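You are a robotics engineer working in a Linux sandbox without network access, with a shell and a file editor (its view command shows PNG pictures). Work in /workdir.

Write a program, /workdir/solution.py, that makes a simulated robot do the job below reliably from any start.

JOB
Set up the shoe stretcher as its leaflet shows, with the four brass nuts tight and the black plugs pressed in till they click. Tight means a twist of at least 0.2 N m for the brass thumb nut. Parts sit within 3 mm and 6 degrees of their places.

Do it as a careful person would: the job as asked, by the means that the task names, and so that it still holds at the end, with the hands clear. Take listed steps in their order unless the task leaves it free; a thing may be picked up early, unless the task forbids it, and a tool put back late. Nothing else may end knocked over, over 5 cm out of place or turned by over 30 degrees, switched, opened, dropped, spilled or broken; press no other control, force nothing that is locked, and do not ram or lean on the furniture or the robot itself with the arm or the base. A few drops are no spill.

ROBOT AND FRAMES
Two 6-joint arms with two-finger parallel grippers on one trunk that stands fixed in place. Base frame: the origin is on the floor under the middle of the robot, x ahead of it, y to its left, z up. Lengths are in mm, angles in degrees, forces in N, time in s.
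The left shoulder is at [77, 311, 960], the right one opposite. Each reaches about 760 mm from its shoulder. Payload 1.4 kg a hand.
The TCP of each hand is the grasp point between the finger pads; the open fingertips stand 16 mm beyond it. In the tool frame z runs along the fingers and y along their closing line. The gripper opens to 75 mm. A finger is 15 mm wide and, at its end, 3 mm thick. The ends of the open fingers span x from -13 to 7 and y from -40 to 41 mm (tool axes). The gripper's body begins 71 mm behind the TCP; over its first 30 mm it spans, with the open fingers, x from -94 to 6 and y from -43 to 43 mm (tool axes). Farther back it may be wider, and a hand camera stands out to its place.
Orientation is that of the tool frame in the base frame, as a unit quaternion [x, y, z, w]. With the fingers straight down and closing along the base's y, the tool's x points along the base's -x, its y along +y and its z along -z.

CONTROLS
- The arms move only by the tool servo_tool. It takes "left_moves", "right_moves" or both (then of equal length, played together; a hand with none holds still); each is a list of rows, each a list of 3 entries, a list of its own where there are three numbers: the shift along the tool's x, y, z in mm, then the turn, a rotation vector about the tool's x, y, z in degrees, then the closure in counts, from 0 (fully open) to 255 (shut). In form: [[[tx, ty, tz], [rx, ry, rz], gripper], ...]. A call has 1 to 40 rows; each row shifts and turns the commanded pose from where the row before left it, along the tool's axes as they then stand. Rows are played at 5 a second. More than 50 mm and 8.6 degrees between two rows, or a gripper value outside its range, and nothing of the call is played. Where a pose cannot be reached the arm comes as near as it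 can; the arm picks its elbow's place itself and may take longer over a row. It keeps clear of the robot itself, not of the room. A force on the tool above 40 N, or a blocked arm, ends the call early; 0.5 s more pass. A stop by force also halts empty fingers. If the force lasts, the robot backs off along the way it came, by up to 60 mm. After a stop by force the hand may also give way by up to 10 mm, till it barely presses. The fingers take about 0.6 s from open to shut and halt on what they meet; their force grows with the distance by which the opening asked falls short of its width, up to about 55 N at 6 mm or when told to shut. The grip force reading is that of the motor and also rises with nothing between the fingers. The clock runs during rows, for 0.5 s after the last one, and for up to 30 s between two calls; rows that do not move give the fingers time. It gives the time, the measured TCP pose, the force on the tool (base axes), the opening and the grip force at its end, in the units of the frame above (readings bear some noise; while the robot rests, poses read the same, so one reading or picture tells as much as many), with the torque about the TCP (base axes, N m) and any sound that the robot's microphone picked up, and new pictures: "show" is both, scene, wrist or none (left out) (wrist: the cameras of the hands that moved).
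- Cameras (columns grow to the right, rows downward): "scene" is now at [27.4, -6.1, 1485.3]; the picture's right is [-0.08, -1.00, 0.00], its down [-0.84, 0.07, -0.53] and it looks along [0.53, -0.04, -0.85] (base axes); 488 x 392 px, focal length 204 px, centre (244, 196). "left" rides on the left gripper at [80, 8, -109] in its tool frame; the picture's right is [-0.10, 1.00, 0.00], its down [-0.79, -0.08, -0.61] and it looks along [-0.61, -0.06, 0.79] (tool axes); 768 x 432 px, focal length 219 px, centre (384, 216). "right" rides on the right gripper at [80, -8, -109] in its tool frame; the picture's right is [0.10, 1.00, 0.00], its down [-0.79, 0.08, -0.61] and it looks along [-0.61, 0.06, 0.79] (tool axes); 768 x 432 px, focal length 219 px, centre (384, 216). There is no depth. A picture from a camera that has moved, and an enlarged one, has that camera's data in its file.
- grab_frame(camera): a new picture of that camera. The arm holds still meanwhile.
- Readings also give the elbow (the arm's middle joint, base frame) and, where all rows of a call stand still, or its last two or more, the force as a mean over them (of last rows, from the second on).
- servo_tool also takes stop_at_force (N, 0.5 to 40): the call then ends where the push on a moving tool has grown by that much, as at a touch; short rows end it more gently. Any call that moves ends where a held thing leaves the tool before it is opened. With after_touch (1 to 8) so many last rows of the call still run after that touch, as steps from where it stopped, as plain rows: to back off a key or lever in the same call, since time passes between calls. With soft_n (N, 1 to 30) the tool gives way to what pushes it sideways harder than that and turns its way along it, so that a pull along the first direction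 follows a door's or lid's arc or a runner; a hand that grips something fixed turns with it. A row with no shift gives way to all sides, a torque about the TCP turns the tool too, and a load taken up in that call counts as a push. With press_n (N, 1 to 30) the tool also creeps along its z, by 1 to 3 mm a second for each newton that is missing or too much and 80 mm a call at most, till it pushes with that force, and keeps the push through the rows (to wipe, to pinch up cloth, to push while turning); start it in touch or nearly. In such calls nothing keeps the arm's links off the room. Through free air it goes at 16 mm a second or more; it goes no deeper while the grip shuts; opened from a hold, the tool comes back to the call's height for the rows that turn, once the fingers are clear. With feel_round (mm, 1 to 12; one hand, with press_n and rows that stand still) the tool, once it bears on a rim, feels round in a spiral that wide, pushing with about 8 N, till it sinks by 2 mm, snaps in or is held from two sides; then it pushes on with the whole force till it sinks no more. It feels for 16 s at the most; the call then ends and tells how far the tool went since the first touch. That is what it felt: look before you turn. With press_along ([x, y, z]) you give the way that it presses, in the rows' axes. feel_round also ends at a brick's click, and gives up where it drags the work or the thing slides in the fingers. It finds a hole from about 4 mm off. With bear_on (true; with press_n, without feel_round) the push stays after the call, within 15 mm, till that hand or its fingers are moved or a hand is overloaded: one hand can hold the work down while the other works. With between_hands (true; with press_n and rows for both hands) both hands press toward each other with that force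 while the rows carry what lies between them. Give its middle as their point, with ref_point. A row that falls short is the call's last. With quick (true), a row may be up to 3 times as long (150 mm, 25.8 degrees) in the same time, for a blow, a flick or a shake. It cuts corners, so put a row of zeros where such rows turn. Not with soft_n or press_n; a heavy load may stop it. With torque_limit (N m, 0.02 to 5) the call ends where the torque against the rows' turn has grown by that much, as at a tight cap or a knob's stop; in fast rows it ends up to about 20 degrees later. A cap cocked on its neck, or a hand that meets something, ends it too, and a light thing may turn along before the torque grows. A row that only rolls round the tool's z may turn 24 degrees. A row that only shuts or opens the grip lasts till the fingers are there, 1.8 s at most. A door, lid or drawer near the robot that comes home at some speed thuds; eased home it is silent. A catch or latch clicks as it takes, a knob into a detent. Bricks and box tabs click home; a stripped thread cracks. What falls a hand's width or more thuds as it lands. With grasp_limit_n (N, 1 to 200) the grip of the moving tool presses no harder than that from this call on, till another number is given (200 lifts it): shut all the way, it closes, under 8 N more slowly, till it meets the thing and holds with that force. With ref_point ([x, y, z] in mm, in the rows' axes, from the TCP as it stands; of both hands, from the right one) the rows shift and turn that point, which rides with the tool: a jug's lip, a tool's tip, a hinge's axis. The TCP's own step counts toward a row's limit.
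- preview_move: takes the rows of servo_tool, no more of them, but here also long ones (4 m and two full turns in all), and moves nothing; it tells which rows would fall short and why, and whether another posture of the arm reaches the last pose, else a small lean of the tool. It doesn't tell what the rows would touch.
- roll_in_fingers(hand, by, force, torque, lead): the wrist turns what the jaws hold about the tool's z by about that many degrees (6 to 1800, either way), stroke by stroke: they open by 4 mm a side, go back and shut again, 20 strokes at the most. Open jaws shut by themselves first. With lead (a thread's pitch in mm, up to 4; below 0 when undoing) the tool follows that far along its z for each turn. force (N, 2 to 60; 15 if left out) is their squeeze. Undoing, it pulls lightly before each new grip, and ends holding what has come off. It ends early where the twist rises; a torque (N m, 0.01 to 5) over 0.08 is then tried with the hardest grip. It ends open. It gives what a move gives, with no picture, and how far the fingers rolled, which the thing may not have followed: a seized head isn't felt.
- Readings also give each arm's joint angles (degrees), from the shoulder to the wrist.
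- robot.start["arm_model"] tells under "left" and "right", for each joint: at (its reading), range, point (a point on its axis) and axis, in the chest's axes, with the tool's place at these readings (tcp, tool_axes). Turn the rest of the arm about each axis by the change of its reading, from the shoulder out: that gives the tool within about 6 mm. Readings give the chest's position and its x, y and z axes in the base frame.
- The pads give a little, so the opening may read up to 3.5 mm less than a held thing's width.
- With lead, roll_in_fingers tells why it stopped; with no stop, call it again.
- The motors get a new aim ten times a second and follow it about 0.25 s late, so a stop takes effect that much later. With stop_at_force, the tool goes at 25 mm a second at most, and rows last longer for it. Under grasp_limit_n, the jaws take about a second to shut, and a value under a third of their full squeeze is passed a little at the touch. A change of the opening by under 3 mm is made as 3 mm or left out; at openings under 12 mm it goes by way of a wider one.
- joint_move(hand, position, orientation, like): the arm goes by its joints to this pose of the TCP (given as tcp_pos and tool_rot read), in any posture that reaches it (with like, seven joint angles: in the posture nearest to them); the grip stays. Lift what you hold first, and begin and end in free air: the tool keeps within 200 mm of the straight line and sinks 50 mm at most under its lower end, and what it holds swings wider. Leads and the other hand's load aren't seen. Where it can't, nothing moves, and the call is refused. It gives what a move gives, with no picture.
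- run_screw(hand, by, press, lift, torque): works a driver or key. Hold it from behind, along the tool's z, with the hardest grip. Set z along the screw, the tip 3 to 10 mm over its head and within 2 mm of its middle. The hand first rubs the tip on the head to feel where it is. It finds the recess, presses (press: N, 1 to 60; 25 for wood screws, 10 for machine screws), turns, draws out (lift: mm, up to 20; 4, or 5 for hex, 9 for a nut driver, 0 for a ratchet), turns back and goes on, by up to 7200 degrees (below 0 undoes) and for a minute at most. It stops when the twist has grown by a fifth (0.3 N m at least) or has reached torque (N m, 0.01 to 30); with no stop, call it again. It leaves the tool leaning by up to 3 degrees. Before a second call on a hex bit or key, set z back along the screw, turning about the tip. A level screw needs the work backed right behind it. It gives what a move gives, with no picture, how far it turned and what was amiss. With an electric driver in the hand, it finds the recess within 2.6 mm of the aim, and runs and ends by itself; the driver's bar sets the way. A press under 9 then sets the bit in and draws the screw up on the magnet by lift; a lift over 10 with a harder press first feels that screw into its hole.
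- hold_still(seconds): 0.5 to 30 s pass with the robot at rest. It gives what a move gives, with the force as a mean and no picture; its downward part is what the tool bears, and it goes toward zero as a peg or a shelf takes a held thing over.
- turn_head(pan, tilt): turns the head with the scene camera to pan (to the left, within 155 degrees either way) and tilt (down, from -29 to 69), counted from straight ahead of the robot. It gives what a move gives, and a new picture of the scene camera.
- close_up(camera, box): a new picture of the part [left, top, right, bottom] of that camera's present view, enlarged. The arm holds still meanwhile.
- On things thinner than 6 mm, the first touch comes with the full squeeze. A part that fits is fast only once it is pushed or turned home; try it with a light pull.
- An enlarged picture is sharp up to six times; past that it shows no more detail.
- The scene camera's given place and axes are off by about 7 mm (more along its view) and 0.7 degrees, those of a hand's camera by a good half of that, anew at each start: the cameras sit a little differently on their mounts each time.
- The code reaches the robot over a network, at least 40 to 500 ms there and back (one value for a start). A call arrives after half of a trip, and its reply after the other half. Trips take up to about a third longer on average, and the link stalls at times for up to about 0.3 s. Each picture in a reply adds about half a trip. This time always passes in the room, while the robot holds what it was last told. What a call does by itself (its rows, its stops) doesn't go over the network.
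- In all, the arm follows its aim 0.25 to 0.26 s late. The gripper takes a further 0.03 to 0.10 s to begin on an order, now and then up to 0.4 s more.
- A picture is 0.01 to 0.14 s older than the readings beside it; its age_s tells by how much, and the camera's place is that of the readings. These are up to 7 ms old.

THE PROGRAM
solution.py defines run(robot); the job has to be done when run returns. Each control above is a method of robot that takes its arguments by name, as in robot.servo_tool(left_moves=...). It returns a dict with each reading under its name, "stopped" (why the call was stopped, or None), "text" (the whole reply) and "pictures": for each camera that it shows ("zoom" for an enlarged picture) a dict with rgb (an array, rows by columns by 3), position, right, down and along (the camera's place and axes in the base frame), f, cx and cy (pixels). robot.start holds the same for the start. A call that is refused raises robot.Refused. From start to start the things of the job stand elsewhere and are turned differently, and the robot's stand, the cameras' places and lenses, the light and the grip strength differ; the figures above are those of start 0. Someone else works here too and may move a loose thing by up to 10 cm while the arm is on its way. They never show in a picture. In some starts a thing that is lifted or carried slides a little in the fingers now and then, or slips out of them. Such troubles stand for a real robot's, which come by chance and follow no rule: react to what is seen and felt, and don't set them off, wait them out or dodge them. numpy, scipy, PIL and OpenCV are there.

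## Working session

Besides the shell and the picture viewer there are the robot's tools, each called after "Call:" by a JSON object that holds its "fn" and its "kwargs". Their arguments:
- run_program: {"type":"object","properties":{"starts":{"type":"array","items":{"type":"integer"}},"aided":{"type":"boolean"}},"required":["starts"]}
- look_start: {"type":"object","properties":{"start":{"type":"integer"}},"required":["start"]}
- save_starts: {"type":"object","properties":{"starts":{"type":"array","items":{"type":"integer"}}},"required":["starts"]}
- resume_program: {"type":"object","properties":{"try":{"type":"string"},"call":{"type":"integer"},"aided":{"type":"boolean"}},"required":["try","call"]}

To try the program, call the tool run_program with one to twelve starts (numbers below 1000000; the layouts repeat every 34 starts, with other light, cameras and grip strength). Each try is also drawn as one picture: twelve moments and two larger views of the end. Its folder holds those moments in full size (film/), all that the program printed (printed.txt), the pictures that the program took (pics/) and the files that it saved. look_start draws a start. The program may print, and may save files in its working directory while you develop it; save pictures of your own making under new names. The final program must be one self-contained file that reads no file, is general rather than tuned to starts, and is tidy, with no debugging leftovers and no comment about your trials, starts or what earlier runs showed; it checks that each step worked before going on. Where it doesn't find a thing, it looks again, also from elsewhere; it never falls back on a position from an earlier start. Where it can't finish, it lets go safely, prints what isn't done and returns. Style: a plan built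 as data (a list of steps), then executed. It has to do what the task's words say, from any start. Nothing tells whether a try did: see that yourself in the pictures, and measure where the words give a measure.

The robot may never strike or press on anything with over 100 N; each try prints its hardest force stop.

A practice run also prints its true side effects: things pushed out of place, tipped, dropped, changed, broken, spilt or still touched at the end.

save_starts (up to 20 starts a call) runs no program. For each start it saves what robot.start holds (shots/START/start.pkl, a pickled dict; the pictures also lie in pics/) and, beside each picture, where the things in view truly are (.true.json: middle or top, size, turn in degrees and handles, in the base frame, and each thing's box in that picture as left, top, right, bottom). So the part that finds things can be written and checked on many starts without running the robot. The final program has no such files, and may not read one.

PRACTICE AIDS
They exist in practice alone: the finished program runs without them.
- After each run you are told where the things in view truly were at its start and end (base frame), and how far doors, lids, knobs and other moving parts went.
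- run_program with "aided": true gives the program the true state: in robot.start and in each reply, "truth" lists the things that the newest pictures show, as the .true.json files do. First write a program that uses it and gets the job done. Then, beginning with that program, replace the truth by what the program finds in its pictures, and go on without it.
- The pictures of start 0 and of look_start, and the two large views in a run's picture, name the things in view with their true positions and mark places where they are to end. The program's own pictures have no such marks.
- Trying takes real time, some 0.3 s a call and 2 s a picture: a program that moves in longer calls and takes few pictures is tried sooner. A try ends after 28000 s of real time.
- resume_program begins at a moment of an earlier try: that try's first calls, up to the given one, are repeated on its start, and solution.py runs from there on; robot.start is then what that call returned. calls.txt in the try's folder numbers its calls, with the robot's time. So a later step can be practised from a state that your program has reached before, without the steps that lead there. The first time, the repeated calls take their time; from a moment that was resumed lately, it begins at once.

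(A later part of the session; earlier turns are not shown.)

```bash
cd /workdir && sed -n '18,140p' runs/032_start16/notes.txt
```

```text
51 CHECKPOINT cal
51 route heel riser left 0.65 0.20 0.45 True True
55 loose heel riser 0.98 0.97 [ 1.1 -0.3  1.2  0.1 -0.3  0.2]
55 route heel riser left 0.65 0.20 0.45 True True
59 sink [-2.3  0.9 -1.2] [0. 0. 0.]
61 sink [-3.9  1.1 -0.3] [-1.4  0.6 -0.7]
63 sink [1.  0.2 0.5] [-3.7  1.2 -0.9]
64 pick [-0.5  0.1  0.1 -0.1  0.5  0.1]
65 gripped 57.00 58.00
68 plate 0.96 0.80 602.39 [-0.3 -0.4 -0.3  0.2 -0.1  0.1]
69 held heel riser 0.99 1.00 [-0.4  0.1  1.   0.2  0.1 -0.1]
71 peck [ 0.8 -0.8 -6.1] [0. 0.] [-3.1  1.3 -0.6] [ 0.2  0.2 -0.2] [ 0.1 -0.4  2.2]
72 down 0 46.00 [-0.1  0.  45.8  0.4  0.6 -0.3] [-0.8 -0.5  7.3]
73 down 1 46.00 [-0.9  0.9 37.7  0.2  0.1 -0.3] [ 6.6 -4.1 -2.6]
74 down 0 38.60 [ 1.2 -0.5 33.   0.2  0.2 -0.2] [-5.3  2.1  0.8]
75 down 0 3 [ 0.9  0.5  2.4  0.4  0.6 -0.1] [ 0.  -0.2  6.7]
76 down 1 3 [ 1.6 -0.2  2.3 -0.1 -0.3 -0.2] [ 4.2 -3.4  1.8]
77 down 2 3 [ 1.8  0.   2.3 -0.1 -0.3 -0.3] [ 5.7 -2.8  3.1]
78 down 3 3 [ 2.1  0.3  2.2 -0.2 -0.4 -0.6] [ 4.7 -3.2  3.4]
78 left 2.22 73.00
81 CHECKPOINT s0
81 route heel riser right 0.97 0.43 0.45 True True
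85 loose heel riser 1.00 1.00 [ 1.  -1.4  0.5 -0.   0.  -0.1]
85 route heel riser right 0.90 0.43 0.45 True True
89 sink [-1.8  0.1 -0.6] [0. 0. 0.]
90 pick [1.9 0.  1.1 0.  0.2 0.1]
91 gripped 57.00 58.00
94 plate 0.91 0.57 554.95 [ 0.   0.5 -1.  -0.2 -0.  -0.1]
95 held heel riser 1.00 1.00 [-0.1 -0.  -0.7 -0.1  0.1  0.2]
97 peck [ 0.6 -0.3 -6.7] [0. 0.] [-1.1  0.1 -0.3] [ 0.  -0.1 -0. ] [ 0.8 -0.4  2. ]
98 down 0 46.00 [ 0.6 -0.6 44.9  0.  -0.1 -0. ] [0.5 0.2 7.6]
99 down 1 46.00 [-0.4 -0.9 35.2 -0.5  0.4  0.1] [-5.8 -4.5 -0.2]
100 down 0 3 [ 0.3 -0.2  0.9 -0.1  0.  -0.2] [-0.6 -0.7  6. ]
100 left 0.93 73.00
103 CHECKPOINT s1
103 route wedge left 0.30 -0.30 0.20 True True
107 loose wedge 0.81 1.00 [-0.2  0.4  0.9 -0.3  0.  -0.1]
107 route wedge left 0.30 -0.30 0.20 True True
111 sink [ 2.3 -2.3 -0.3] [-3.1  1.3 -0.6]
113 sink [ 0.8 -0.2 -1.9] [-1.8 -0.  -0.8]
115 sink [-0.3 -0.7  1.1] [-1.3 -0.2 -1.9]
116 pick [ 0.6  0.5 -0.3 -0.4  0.2  0. ]
117 gripped 42.00 43.20
120 plate 0.85 0.49 754.33 [ 0.9  0.2 -0.2 -0.2 -0.3 -0.1]
121 held wedge 0.82 0.67 [ 0.1  0.1  0.8 -0.5  0.6  0.1]
123 peck [-0.1  4.   0.4] [0. 0.] [-1.5 -0.6 -1.2] [0.5 0.4 0.3] [ 2.1 -0.7  6.2]
125 peck [ 0.9 -0.  -6.1] [0. 0.] [-1.5  1.8 -1.2] [0.3 0.5 0. ] [0.5 0.4 2.1]
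126 down 0 46.00 [ 0.6  0.1 45.5  0.4  0.6 -0. ] [ 2.4 -0.6  6.8]
127 down 1 46.00 [-0.8  0.3 33.6 -0.1  0.6 -0.5] [-4.1  2.3 -0.3]
128 down 0 3 [ 0.3 -0.2  1.8  0.1  0.3  0.1] [0.4 0.1 5.3]
129 down 1 3 [-0.  -0.4  1.3 -0.1  0.1 -0.2] [-4.4  1.6  4.4]
130 down 2 3 [ 0.9  0.5  1.1  0.2 -0.1 -0.3] [-4.9  3.5  5.5]
130 left 1.10 58.00
133 CHECKPOINT s2
133 route wedge right 0.95 -0.30 0.20 True True
137 loose wedge 0.83 0.50 [-1.5  4.4 -0.5  0.1 -0.  -0.5]
137 route wedge right 0.93 -0.30 0.20 True True
141 sink [ 0.8 -0.7  0.8] [-1.1  0.1 -0.3]
142 pick [-0.   0.1 -0.2 -0.1 -0.1 -0. ]
143 gripped 42.00 43.20
147 plate 0.93 0.67 709.44 [-1.  -1.1  0.2  0.  -0.  -0. ]
148 held wedge 1.00 1.00 [-1.6  0.1  3.4  0.6  0.5  0.1]
150 peck [-0.5  0.9 -8. ] [0. 0.] [-0.6 -0.4  0.1] [ 0.1  0.4 -0. ] [-0.4 -0.7  1.8]
151 down 0 46.00 [-0.4  0.7 38.1  0.2  0.2 -0.1] [ 0.1 -0.1  1.9]
152 down 0 38.60 [-0.9  0.  29.4 -0.2  0.4 -0.1] [-2.1 -2.4  1.3]
153 down 0 3 [-0.1  0.2  0.9 -0.1  0.1 -0. ] [1.4 1.6 5.4]
153 left 0.90 58.00
156 CHECKPOINT s3
156 route left inner toe left 0.47 0.23 0.21 True True
160 loose left inner toe 0.99 1.00 [-0.3  1.8  1.2  0.5 -0.3 -0.2]
160 route left inner toe left 0.52 0.31 0.21 True True
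164 sink [-1.2 -1.1 -1.1] [-1.5  1.8 -1.2]
165 pick [ 1.5 -0.6  0.3 -0.3  0.7  0.1]
166 gripped 40.90 41.47
169 plate 0.95 0.75 463.43 [ 1.2 -0.6  0.1 -0.   0.1  0.1]
170 held left inner toe 0.97 1.00 [-0.1  0.4 -0.1  0.4  0.3  0.1]
172 peck [-3.2  0.3  0.1] [0. 0.] [-2.2  1.1 -1.9] [ 0.5  1.  -0.2] [-0.2 -0.3  3.8]
174 peck [ 1.1 -0.2 -5.2] [0. 0.] [-4.1  1.3 -1.9] [ 0.3  0.5 -0. ] [ 0.1 -0.4  2.2]
175 down 0 10.60 [ 0.9 -0.2 10.6  0.3 -3.  -0. ] [-4.9  1.9  2.8]
176 down 1 10.60 [ 1.8  0.1 -0.3  0.4 -3.5  0.5] [ 8.6 -5.8 -1.5]
176 left -0.26 56.90
177    + {'left hand out of reach, approached as far as the arm can': "row 1 (row 1: the arm can't take that pose from this posture; short by 0.0 mm and 3.0 degrees)"}
179 CHECKPOINT s4
179 route right inner toe right 0.55 0.21 0.27 True True
183 loose right inner toe 0.99 1.00 [ 1.2 -2.9  0.7 -0.2 -0.3 -0.1]
183 route right inner toe right 0.55 0.21 0.27 True True
188 sink [ 0.6  0.3 -0.6] [-0.6 -0.4  0.1]
189 pick [-0.1  0.8  0.6  0.1  0.1 -0.1]
190 gripped 41.30 41.47
194 plate 0.89 0.63 436.54 [ 1.6  1.1  0.2  0.   0.2 -0.1]
195 held right inner toe 0.98 0.95 [-0.8 -0.2  0.8 -0.4  0.3  0.1]
197 peck [-2.4 -1.8  6. ] [0. 0.] [-0.3 -0.2 -0.2] [-0.3  0.4 -0. ] [-0.1 -0.9  6.7]
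199 peck [-0.  -0.  -8.8] [0. 0.] [-1.7 -1.3 -0.2] [-0.2  0.3  0. ] [ 0.3 -0.6  2.2]
200 down 0 3 [ 1.3 -0.2  2.5 -0.7 -0.4 -0.2] [-10.9  -6.8   1.9]
201 down 1 3 [ 0.8  0.1  0.4 -0.6 -0.3 -0.2] [-11.9  -6.8   4.6]
201 left 0.38 57.30
204 CHECKPOINT s5
204 route left outer toe left 6.65 0.20 5.97 True True
208 loose left outer toe 1.00 1.00 [-0.7 -0.5  0.3  0.3  0.  -0.1]
208 route left outer toe left 6.65 0.20 5.97 True True
212 sink [12.1 -0.5 18.2] [-4.1  1.3 -1.9]
214 sink [ 7.6 -0.4 11.9] [-1.7  1.   0.5]
216 sink [ 5.1 -0.4  8.2] [0.7 0.8 2.9]
218 sink [ 3.  -0.6  6.3] [3.1 0.5 5.3]
220 sink [-1.  -0.5  0.9] [4.9 0.2 7.7]
221 pick [ 8.9 -0.7  8.7  0.4  3.5 -0. ]
222 gripped 40.60 42.52
225 plate 0.80 0.42 335.45 [ 0.1  0.3 -0.4  0.  -0.  -0. ]
226 held left outer toe 0.93 1.00 [ 0.1  0.6  1.3  0.8 -0.4  0. ]
228 peck [-1.4 -1.3  1.2] [0. 0.] [ 4.3 -0.1  8.2] [-0.3  1.6 -0.3] [ 4.1 -0.7  1.2]
230 peck [-0.4 -1.8  2.3] [0. 0.] [ 3.4 -0.9  8.2] [-0.3  1.5 -0.3] [ 3.  -1.3  0.2]
232 peck [-1.4 -1.   0.7] [0.  0.5] [ 3.2 -2.   8.2] [-0.3  1.6 -0.2] [ 3.6 -1.2  1.3]
234 peck [-1.2  0.5 -5.9] [0.5 0.5] [ 2.4 -2.6  8.2] [-0.1  1.9 -0. ] [ 0.8 -0.1  5. ]
235 down 0 10.60 [-0.3  0.4 11.4 -0.3 -1.9 -0. ] [ 5.5 -1.5  2.7]
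236 down 1 10.60 [-0.5  0.1 10.  -0.  -0.7 -0. ] [-0.4 -0.3  6.2]
237 down 2 10.60 [-0.4 -0.2 10.6 -0.1 -0.8 -0. ] [ 7.  -3.1  1.1]
238 down 3 10.60 [-0.6 -0.2 10.1 -0.1 -0.6 -0. ] [ 5.1 -2.2  0.7]
238 left 10.13 56.60
241 CHECKPOINT s6
241 route right outer toe right 6.65 0.20 5.96 True True
245 loose right outer toe 0.99 1.00 [ 1.2 -1.7 -0.  -0.1 -0.2 -0. ]
245 route right outer toe right 6.65 0.20 5.96 True True
250 sink [-0.3  1.3 -1. ] [-1.7 -1.3 -0.2]
```

```bash
cd /workdir; ls; ls runs | tail -5; wc -l src/*
```

```text
build.py
dev
mont.py
pics
runs
shots
solution.py
src
start0
v
028_start7
029_start7
030_start7
031_start16
032_start16
  150 src/a_geometry.py
  111 src/b_shapes.py
  140 src/c_vision.py
  306 src/d_arm.py
  161 src/e_search.py
  116 src/f_room.py
  185 src/g_plans.py
  145 src/h_job.py
  147 src/i_hands.py
   21 src/z_plan.py
 1482 total
```

```bash
cd /workdir; cat src/a_geometry.py src/b_shapes.py src/c_vision.py
```

```text
import cv2
import numpy as np
from scipy import ndimage
from scipy.spatial import ConvexHull
from scipy.spatial.transform import Rotation

# ---------------------------------------------------------------- geometry
# Poses are 4 x 4 matrices (or stacks of them); mm and degrees throughout.


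def unit(v):
    return v / np.maximum(np.linalg.norm(v, axis=-1, keepdims=True), 1e-12)


def ramp(x, zero, one):
    return np.clip((x - zero) / (one - zero), 0, 1)


def wrap(angle):
    return (angle + 180) % 360 - 180


def shift(x=0., y=0., z=0.):
    pose = np.zeros(np.broadcast(x, y, z).shape + (4, 4)) + np.eye(4)
    pose[..., 0, 3], pose[..., 1, 3], pose[..., 2, 3] = x, y, z
    return pose


def turn(axis, angle):
    i, j = {"x": (1, 2), "y": (2, 0), "z": (0, 1)}[axis]
    c, s = np.cos(np.radians(angle)), np.sin(np.radians(angle))
    pose = np.zeros(np.shape(angle) + (4, 4)) + np.eye(4)
    pose[..., i, i], pose[..., i, j], pose[..., j, i], pose[..., j, j] = c, -s, s, c
    return pose


def frame(axes, origin):
    pose = np.zeros(np.shape(axes)[:-2] + (4, 4)) + np.eye(4)
    pose[..., :3, :3], pose[..., :3, 3] = axes, origin
    return pose


def inv(pose):
    axes = np.swapaxes(pose[..., :3, :3], -1, -2)
    return frame(axes, -(axes @ pose[..., :3, 3:])[..., 0])


def at(pose, points):
    return np.asarray(points, float) @ np.swapaxes(pose[..., :3, :3], -1, -2) + (
        pose[:3, 3] if pose.ndim == 2 else pose[..., None, :3, 3])


def twist(six):
    """The pose with this shift and rotation vector."""
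    six = np.asarray(six, float)
    axes = Rotation.from_rotvec(six[..., 3:].reshape(-1, 3), degrees=True).as_matrix()
    return frame(axes.reshape(six.shape[:-1] + (3, 3)), six[..., :3])


def untwist(pose):
    vector = Rotation.from_matrix(pose[..., :3, :3].reshape(-1, 3, 3)).as_rotvec(degrees=True)
    return np.concatenate([pose[..., :3, 3], vector.reshape(pose.shape[:-2] + (3,))], -1)


def spread(*deviations):
    return np.diag(np.square(np.array(deviations, float)))


def carried(covariance, pose):
    """The covariance of a small twist of a frame, as felt by a frame at pose in it."""
    axes, (x, y, z) = pose[:3, :3].T, np.radians(pose[:3, 3])
    lever = np.array([[0, z, -y], [-z, 0, x], [y, -x, 0]])
    carry = np.block([[axes, axes @ lever], [np.zeros((3, 3)), axes]])
    return carry @ covariance @ carry.T


def heading(pose):
    return np.degrees(np.arctan2(pose[..., 1, 0], pose[..., 0, 0]))


def lean(pose):
    return np.degrees(np.arccos(np.clip(pose[..., 2, 2], -1, 1)))


def circle(radius, z, x=0., y=0., n=24):
    a = np.arange(n) * 2 * np.pi / n
    return np.c_[x + radius * np.cos(a), y + radius * np.sin(a), np.full(n, float(z))]


def lathe(profile, x=0., y=0., n=24):
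    return np.vstack([circle(radius, z, x, y, n) for radius, z in profile])


def box(xs, ys, zs):
    return np.array([(x, y, z) for x in xs for y in ys for z in zs], float)


class Solid:
    """A convex piece, with points sampled along its edges."""

    def __init__(self, points, stuff=None, step=2.):
        hull = ConvexHull(points)
        self.stuff, self.points = stuff, hull.points[hull.vertices]
        self.planes = hull.equations[np.unique(hull.equations.round(4), axis=0, return_index=True)[1]]
        self.centre = (self.points.min(0) + self.points.max(0)) / 2
        self.radius = np.linalg.norm(self.points - self.centre, axis=1).max()
        face, k = np.nonzero(hull.neighbors > np.arange(len(hull.neighbors))[:, None])
        one, two = hull.equations[face, :3], hull.equations[hull.neighbors[face, k], :3]
        a, b = (hull.points[hull.simplices[face, (k + i) % 3]] for i in (1, 2))
        length = np.linalg.norm(b - a, axis=1)
        count = np.ceil(length / step).astype(int) * ((one * two).sum(1) < 1 - 1e-7)
        edge = np.repeat(np.arange(len(a)), count)
        part = (np.arange(len(edge)) - np.repeat(np.cumsum(count) - count, count) + .5) / count[edge]
        self.samples = a[edge] + part[:, None] * (b - a)[edge]
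        self.along, self.length = unit(b - a)[edge], length[edge] / count[edge]
        self.one, self.two = one[edge], two[edge]

    def outline(self, eye):
        """Points, directions, outward directions and lengths of the outline as seen from eye."""
        ray = eye - self.samples
        k = ((self.one * ray).sum(1) > 0) != ((self.two * ray).sum(1) > 0)
        return self.samples[k], self.along[k], (self.one + self.two)[k], self.length[k]

    def hides(self, eye, points, grow):
        ray = points - eye
        t = np.clip(((self.centre - eye) * ray).sum(1) / (ray * ray).sum(1), 0, 1)
        near = np.linalg.norm(eye + t[:, None] * ray - self.centre, axis=1) < self.radius + grow
        if near.any():
            rate = ray[near] @ self.planes[:, :3].T
            rate[np.abs(rate) < 1e-9] = 1e-9
            t = (grow - self.planes[:, :3] @ eye - self.planes[:, 3]) / rate
            near[near] = np.where(rate < 0, t, 0).max(1) < np.minimum(np.where(rate > 0, t, 1).min(1), 1)
        return near


class Shape:
    """Convex pieces and the mouths of holes (x, y, radius) in a top face of height top(x)."""

    def __init__(self, solids, holes=(), top=None):
        self.solids, self.holes = solids, np.array(holes, float).reshape(-1, 3)
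        self.points = np.vstack([solid.points for solid in solids])
        self.centre = (self.points.min(0) + self.points.max(0)) / 2
        self.radius = np.linalg.norm(self.points - self.centre, axis=1).max()
        self.top, self.rims = top, []
        for x, y, radius in holes:
            rim, out = circle(radius, 0, x, y, 16), circle(1, 0, n=16)
            rim[:, 2] = top(rim[:, 0])
            out[:, 2] = top(rim[:, 0] + out[:, 0]) - rim[:, 2]
            along = unit(np.roll(rim, -1, 0) - np.roll(rim, 1, 0))
            self.rims.append((rim, along, out, np.full(16, radius * np.pi / 8)))


# ---------------------------------------------------------------- the kit
# The world frame is the base plate's: origin in the middle of its top, x away from the robot.
# A wooden or metal part has its origin at the foot of its rear hole and x toward its toe.

TABLE = -17.
PIN_HOLE, PLUG_HOLE = 4.45, 3.35
STRETCHER = 66.
HEEL_POST, INSTEP_POST, POST_TOP = -108., -8., 62.
DOWEL_TOP, PIN_TOP = 38.6, 16.6
INNER_PIN, OUTER_PIN = (-3., 39.), (-3., 95.)


def block(stuff, outline, height, slopes, rounding, holes, side=1):
    """A prism whose top falls off from given x on and whose upper edge is rounded."""
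    def top(x):
        return height - sum(slope * np.maximum(0, x - start) for start, slope in slopes) + 0 * x

    rim = np.array(outline, float)
    ahead = unit(np.roll(rim, -1, 0) - rim)
    behind = np.roll(ahead, 1, 0)
    out = (ahead + behind)[:, ::-1] * (-1, 1) / (1 + (ahead * behind).sum(1))[:, None]
    out /= np.maximum(1, np.linalg.norm(out, axis=1, keepdims=True) / 1.5)
    layers = [np.c_[rim, 0 * rim[:, 0]]]
    for inset, drop in ((0, 1), (.3, .3), (1, 0)) if rounding[0] > 1 else ((0, 1), (1, 0)):
        ring = rim - inset * rounding[0] * out
        layers.append(np.c_[ring, top(ring[:, 0]) - drop * rounding[1]])
    return Shape([Solid(np.vstack(layers) * (1, side, 1), stuff)], [(x, side * y, r) for x, y, r in holes], top)


def mirrored(half):
    return half + [(x, -y) for x, y in half[::-1] if y]


def outer_toe(side):
    outline = [(-17.3, 2), (-14.2, 11.8), (.1, 14.2), (21, 17.5), (35.5, 18.8), (50.2, 18.4), (66.5, 16),
               (78.2, 12.9), (89.9, 8.7), (100.5, 3.7), (110.8, -2.3), (123.1, -12), (129.4, -22),
               (128.6, -26.8), (101.2, -27.4), (74.4, -26.8), (59.8, -25.3), (47.1, -23.3), (19.4, -18.4),
               (-.8, -13.8), (-13.3, -7.6)]
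    holes = [(0, 0, PIN_HOLE), (95, -11, PIN_HOLE), (59.3, 0, PLUG_HOLE)]
    return block("wood", outline, 26, [(70, .08), (104, .12)], (4.6, 3.1), holes, side)


def inner_toe(side):
    outline = [(-17.2, 1), (-14.5, 6.8), (-1.1, 12.1), (19.1, 17), (46.2, 21.3), (62.7, 23.6), (75.9, 24.2),
               (100, 24.5), (123.1, 24), (135.2, 22.7), (136.2, 7.7), (128.2, -3), (117, -9.4), (106, -13.7),
               (92.6, -15.9), (79.8, -17), (69, -17.2), (54.5, -17.3), (37.8, -16.5), (9.3, -12.9), (-14.6, -9)]
    holes = [(0, 0, PIN_HOLE), (101, 5, PIN_HOLE), (67.2, .7, PLUG_HOLE)]
    return block("wood", outline, 26, [(76, .09), (92, .1)], (3.7, 2.8), holes, side)


HEEL = mirrored([(-26.1, 0), (-25.1, 9.6), (-22.3, 17), (-17.1, 22.8), (-9.4, 26.3), (0, 28.2), (11, 29),
                 (28.6, 28.9), (42.7, 28.3), (45.5, 16), (46, 0)])
INSTEP = mirrored([(-18.3, 0), (-17.6, 11.6), (-14.3, 20.9), (-9, 27.1), (-1.4, 29), (12, 28.8), (21.8, 28),
                   (35.7, 25.2), (42.4, 18.3), (45.6, 8.4), (46, 0)])
HEEL_HOLES = [(0, 0, PIN_HOLE), (24, 0, PIN_HOLE)]
INSTEP_HOLES = [(0, 0, PIN_HOLE), (22, 0, PIN_HOLE)]

SHAPES = {
    "heel riser": block("blue", HEEL, 12, [], (.5, .5), HEEL_HOLES),
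    "heel block": block("wood", HEEL, 34, [], (7.7, 6.8), HEEL_HOLES),
    "instep block": block("brown", INSTEP, 20, [(10.8, .26)], (4.9, 4.2), INSTEP_HOLES),
    "wedge": block("grey", mirrored([(-12.1, 13.6), (31.1, 6.6)]), 26, [], (.6, .7), INSTEP_HOLES),
    "left inner toe": inner_toe(1),
    "right inner toe": inner_toe(-1),
    "left outer toe": outer_toe(1),
    "right outer toe": outer_toe(-1),
    # The plug's origin is under its head, the nut's in its lower face.
    "plug": Shape([Solid(lathe([(9, 0), (9, 7.8), (7.1, 11.2), (3.3, 12.7), (.5, 13)]), "black", 1.5),
                   Solid(lathe([(3, 0), (3, -8), (1.9, -9.1)], n=12), "black", 1.5)]),
    "nut": Shape([Solid(lathe([(13.2, 5), (13.2, 14)]), "brass")], [(0, 0, 4.2)], lambda x: 14 + 0 * x),
}

PINS = [(x, side * y, top) for side in (1, -1) for x, y, top in (
    (HEEL_POST, STRETCHER, POST_TOP), (HEEL_POST + 24, STRETCHER, DOWEL_TOP),
    (INSTEP_POST, STRETCHER, POST_TOP), (INSTEP_POST + 22, STRETCHER, DOWEL_TOP),
    (*INNER_PIN, PIN_TOP), (98, 44, PIN_TOP), (*OUTER_PIN, PIN_TOP), (92, 84, PIN_TOP))]


def base_plate():
    slab = [lathe([(15, TABLE), (15, -.7), (14.3, 0)], x, y, 16) for x in (-135, 135) for y in (-110, 110)]
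    tips = [lathe([(4, top - 15)] * (top == POST_TOP) + [(3.9, top - 1.55), (3.1, top)], x, y, 16)
            for x, y, top in PINS]
    return Shape([Solid(np.vstack(slab), "red", 4)] + [Solid(tip, "steel") for tip in tips])


PLATE = base_plate()
FITTINGS = Shape([Solid(lathe([(4, 0), (4, top)], x, y, 8)) for x, y, top in PINS]
                 + [Solid(box((-58, -26), (y - 6, y + 6), (0, 12))) for y in (STRETCHER, -STRETCHER)]
                 + [Solid(lathe([(6, 0), (6, 4)], x, 0, 8)) for x in (-135, 135)])


def finger(side, gap):
    """The tip, the root and the rear wing of a finger, from sections (z, x from, x to, inside, outside)."""
    pieces = ([(16, -2.8, 5, .5, 2.2), (14.8, -4.9, 6, .1, 2.8), (4, -14.4, 6, 0, 5.3), (-13, -29.8, 5.9, .8, 7.9)],
              [(-13, -29.8, 5.9, .8, 7.9), (-33, -49, 6, 1.8, 16), (-55, -70, 6, 3, 24), (-66, -70, 6, 3, 24)],
              [(-42, -66, -50, 2, 19), (-52, -94, -50, 3, 24), (-66, -94, -50, 3, 24)])
    return [np.vstack([box((a, b), side * (gap / 2 + np.array([inside, outside])), (z,))
                       for z, a, b, inside, outside in piece]) for piece in pieces]


PALM = box((-94, 6.5), (-42, 42), (-56, -86))


def hand_shape(gap):
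    return Shape([Solid(piece) for side in (1, -1) for piece in finger(side, gap)] + [Solid(PALM)])


def fingers_shape(gap):
    return Shape([Solid(piece, "black") for side in (1, -1) for piece in finger(side, gap)[:2]])


# ---------------------------------------------------------------- vision


class View:
    """A picture with its lens, white-balanced."""

    def __init__(self, picture, white=None):
        raw = np.asarray(picture["rgb"])
        self.f, self.centre = picture["f"], np.array([picture["cx"], picture["cy"]]) - .5
        self.size = np.array(raw.shape[1::-1])
        self.white = white_of(raw) if white is None else white
        self.rgb = cv2.GaussianBlur(raw.astype(np.float32), (0, 0), .7) / np.float32(self.white)
        u, _, v = np.linalg.svd(np.array([picture["right"], picture["down"], picture["along"]]).T)
        self.given = frame(u @ v, picture["position"])

    def pixels(self, points):
        return self.f * points[..., :2] / np.maximum(points[..., 2:], 1e-3) + self.centre

    def shows(self, points, margin=4):
        pixels = self.pixels(points)
        return (points[..., 2] > 10) & (pixels > margin).all(-1) & (pixels < self.size - 1 - margin).all(-1)

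    def sample(self, pixels):
        pixels = pixels.astype(np.float32)
        return cv2.remap(self.rgb, pixels[..., 0], pixels[..., 1], cv2.INTER_LINEAR, borderMode=cv2.BORDER_REPLICATE)


def white_of(rgb):
    colours = cv2.blur(rgb, (3, 3))[::3, ::3].reshape(-1, 3).astype(float)
    colours = colours[colours.max(1) < 250]
    colours = colours[colours.min(1) >= np.percentile(colours.min(1), 85)]
    return np.median(colours / colours.mean(1, keepdims=True), 0)


def tones(rgb):
    """Hue, saturation and brightness."""
    total = rgb.sum(-1) + 12
    a, b = (rgb[..., 0] - rgb[..., 1]) / total, (rgb[..., 1] - rgb[..., 2]) / total
    return np.degrees(np.arctan2(b, a)), np.hypot(a, b), total / 3 - 4


HUES = {"red": (-45, -25, 12, 22, .04, .11), "wood": (24, 36, 62, 70, .04, .10),
        "brown": (4, 12, 34, 46, .03, .08), "brass": (45, 60, 95, 110, .15, .25),
        "blue": (-165, -150, -105, -90, .06, .16)}


def likeness(stuff, rgb):
    hue, saturation, brightness = tones(rgb)
    if stuff in HUES:
        a, b, c, d, pale, full = HUES[stuff]
        return np.minimum(ramp(hue, a, b), ramp(hue, d, c)) * ramp(saturation, pale, full)
    if stuff == "steel":
        return ramp(saturation, .17, .06)
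    return -1.6 * np.log(brightness + 8)


def find_edges(view, stuff, pixels, normals, reach):
    """How far along its normal each point has an edge with stuff on the inner side, and how clearly."""
    w = 3
    steps = np.arange(-reach - w, reach + w + 1.)
    rgb = view.sample(pixels[:, None] + steps[:, None] * normals[:, None])
    change = np.linalg.norm(rgb[:, w + 1:1 - w] - rgb[:, w - 1:-w - 1], axis=-1)
    if stuff == "grey":
        clear = ramp(change / (rgb[:, w:-w].mean(-1) + 30), 0, .3)
    else:
        sums = np.cumsum(np.pad(likeness(stuff, rgb), ((0, 0), (1, 0))), 1)
        k = np.arange(w, len(steps) - w)
        clear = np.minimum((sums[:, k] - sums[:, k - w] - sums[:, k + w + 1] + sums[:, k + 1]) / w, 1)
    steps, rows = steps[w:-w], np.arange(len(pixels))
    k = (clear * (1 - .4 * (steps / reach) ** 2)).argmax(1)
    strength = ramp(clear[rows, k], .2, .6)
    k = np.clip((change * (np.abs(steps - steps[k][:, None]) <= 1)).argmax(1), 1, len(steps) - 2)
    a, b, c = change[rows, k - 1], change[rows, k], change[rows, k + 1]
    return steps[k] + np.clip(.5 * (a - c) / np.minimum(a - 2 * b + c, -1e-3), -.6, .6), strength


def visible_edges(view, shape, pose, cover):
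    """The shape's outline and hole rims that the view should show, by stuff; cover: (shape, pose) in the way."""
    eye = inv(pose)[:3, 3]
    groups = [(solid.stuff, solid.outline(eye)) for solid in shape.solids]
    groups += [("hole", rim) for rim in shape.rims if unit(eye - rim[0][0])[2] > .25]
    stuffs = np.concatenate([np.full(len(group[0]), stuff, "U5") for stuff, group in groups])
    owner = np.concatenate([np.full(len(group[0]), i) for i, (_, group) in enumerate(groups)])
    points, along, out, length = (np.concatenate(column) for column in zip(*(group for _, group in groups)))
    keep = view.shows(at(pose, points))
    keep &= (stuffs != "steel") | (out[:, 2] > -.5)
    for i, solid in enumerate(shape.solids if len(shape.solids) > 1 else ()):
        test = keep & (owner != i)
        keep[test] = ~solid.hides(eye, points[test], .4)
        if solid.stuff == "black":
            keep[test & keep] = ~solid.hides(eye, eye + 2 * (points[test & keep] - eye), .4)
    for other, other_pose in cover:
        into = inv(other_pose) @ pose
        for solid in other.solids:
            keep[keep] = ~solid.hides(at(into, eye), at(into, points[keep]), 1.)
    return stuffs[keep], points[keep], along[keep], out[keep], length[keep]


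class Fit:
    """A pose of a shape in a camera: what the picture tells of it, and how much of the outline bears it out."""

    def __init__(self, pose, told=np.zeros((6, 6)), share=0., length=0., holes=0.):
        self.pose, self.told, self.share, self.length, self.holes = pose, told, share, length, holes


def track(view, shape, guess, doubt, cover=(), widths=(6, 3, 1.5, 1)):
    """Fits the shape's pose in the camera to the picture's edges, searching within widths (mm) in turn."""
    pose, prior, fit = guess, np.linalg.inv(doubt), Fit(guess)
    for width in widths:
        stuffs, points, along, out, length = visible_edges(view, shape, pose, cover)
        if len(points) < 6:
            return Fit(pose)
        seen = at(pose, points)
        normals = np.cross(seen, along @ pose[:3, :3].T)
        normals = unit(normals[:, :2] * np.sign((normals * (out @ pose[:3, :3].T)).sum(1))[:, None])
        pixels, scale = view.pixels(seen), view.f / seen[:, 2]
        strength = np.zeros(len(points))
        for stuff in np.unique(stuffs):
            k = stuffs == stuff
            reach = min(width, 4 if stuff == "hole" else 8 if stuff == "steel" else width) * np.median(scale[k])
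            offset, strength[k] = find_edges(view, stuff, pixels[k], normals[k], int(np.clip(reach, 2, 60)))
            pixels[k] += offset[:, None] * normals[k]
        strength *= (stuffs != "steel") | (width <= 8)
        length = length * np.linalg.norm(np.cross(unit(seen), along @ pose[:3, :3].T), axis=1)
        noise = np.hypot(.35, scale * max(.2, width / 5))
        weight = strength * length / np.where(stuffs == "red", 12, np.where(np.isin(stuffs, ("hole", "steel")), 3, 6))
        for _ in range(4):
            seen = at(pose, points)
            miss = ((pixels - view.pixels(seen)) * normals).sum(1)
            pull = np.c_[normals, -(normals * seen[:, :2]).sum(1) / seen[:, 2]] * view.f / seen[:, 2:] @ pose[:3, :3]
            slope = np.c_[pull, np.radians(np.cross(points, pull))]
            trust = weight / noise ** 2 / (1 + (miss / noise / 2) ** 2) ** 2
            told = slope.T @ (trust[:, None] * slope)
            pose = pose @ twist(np.linalg.solve(told + prior, slope.T @ (trust * miss) - prior @ untwist(inv(guess) @ pose)))
        agree = length * (strength > .3) * (np.abs(miss) < .6 + .5 * scale)
        rims = np.isin(stuffs, ("hole", "steel"))
        fit = Fit(pose, told, agree.sum() / length.sum(), agree.sum(), agree[rims].sum() / max(length[rims].sum(), 1))
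    return fit
```

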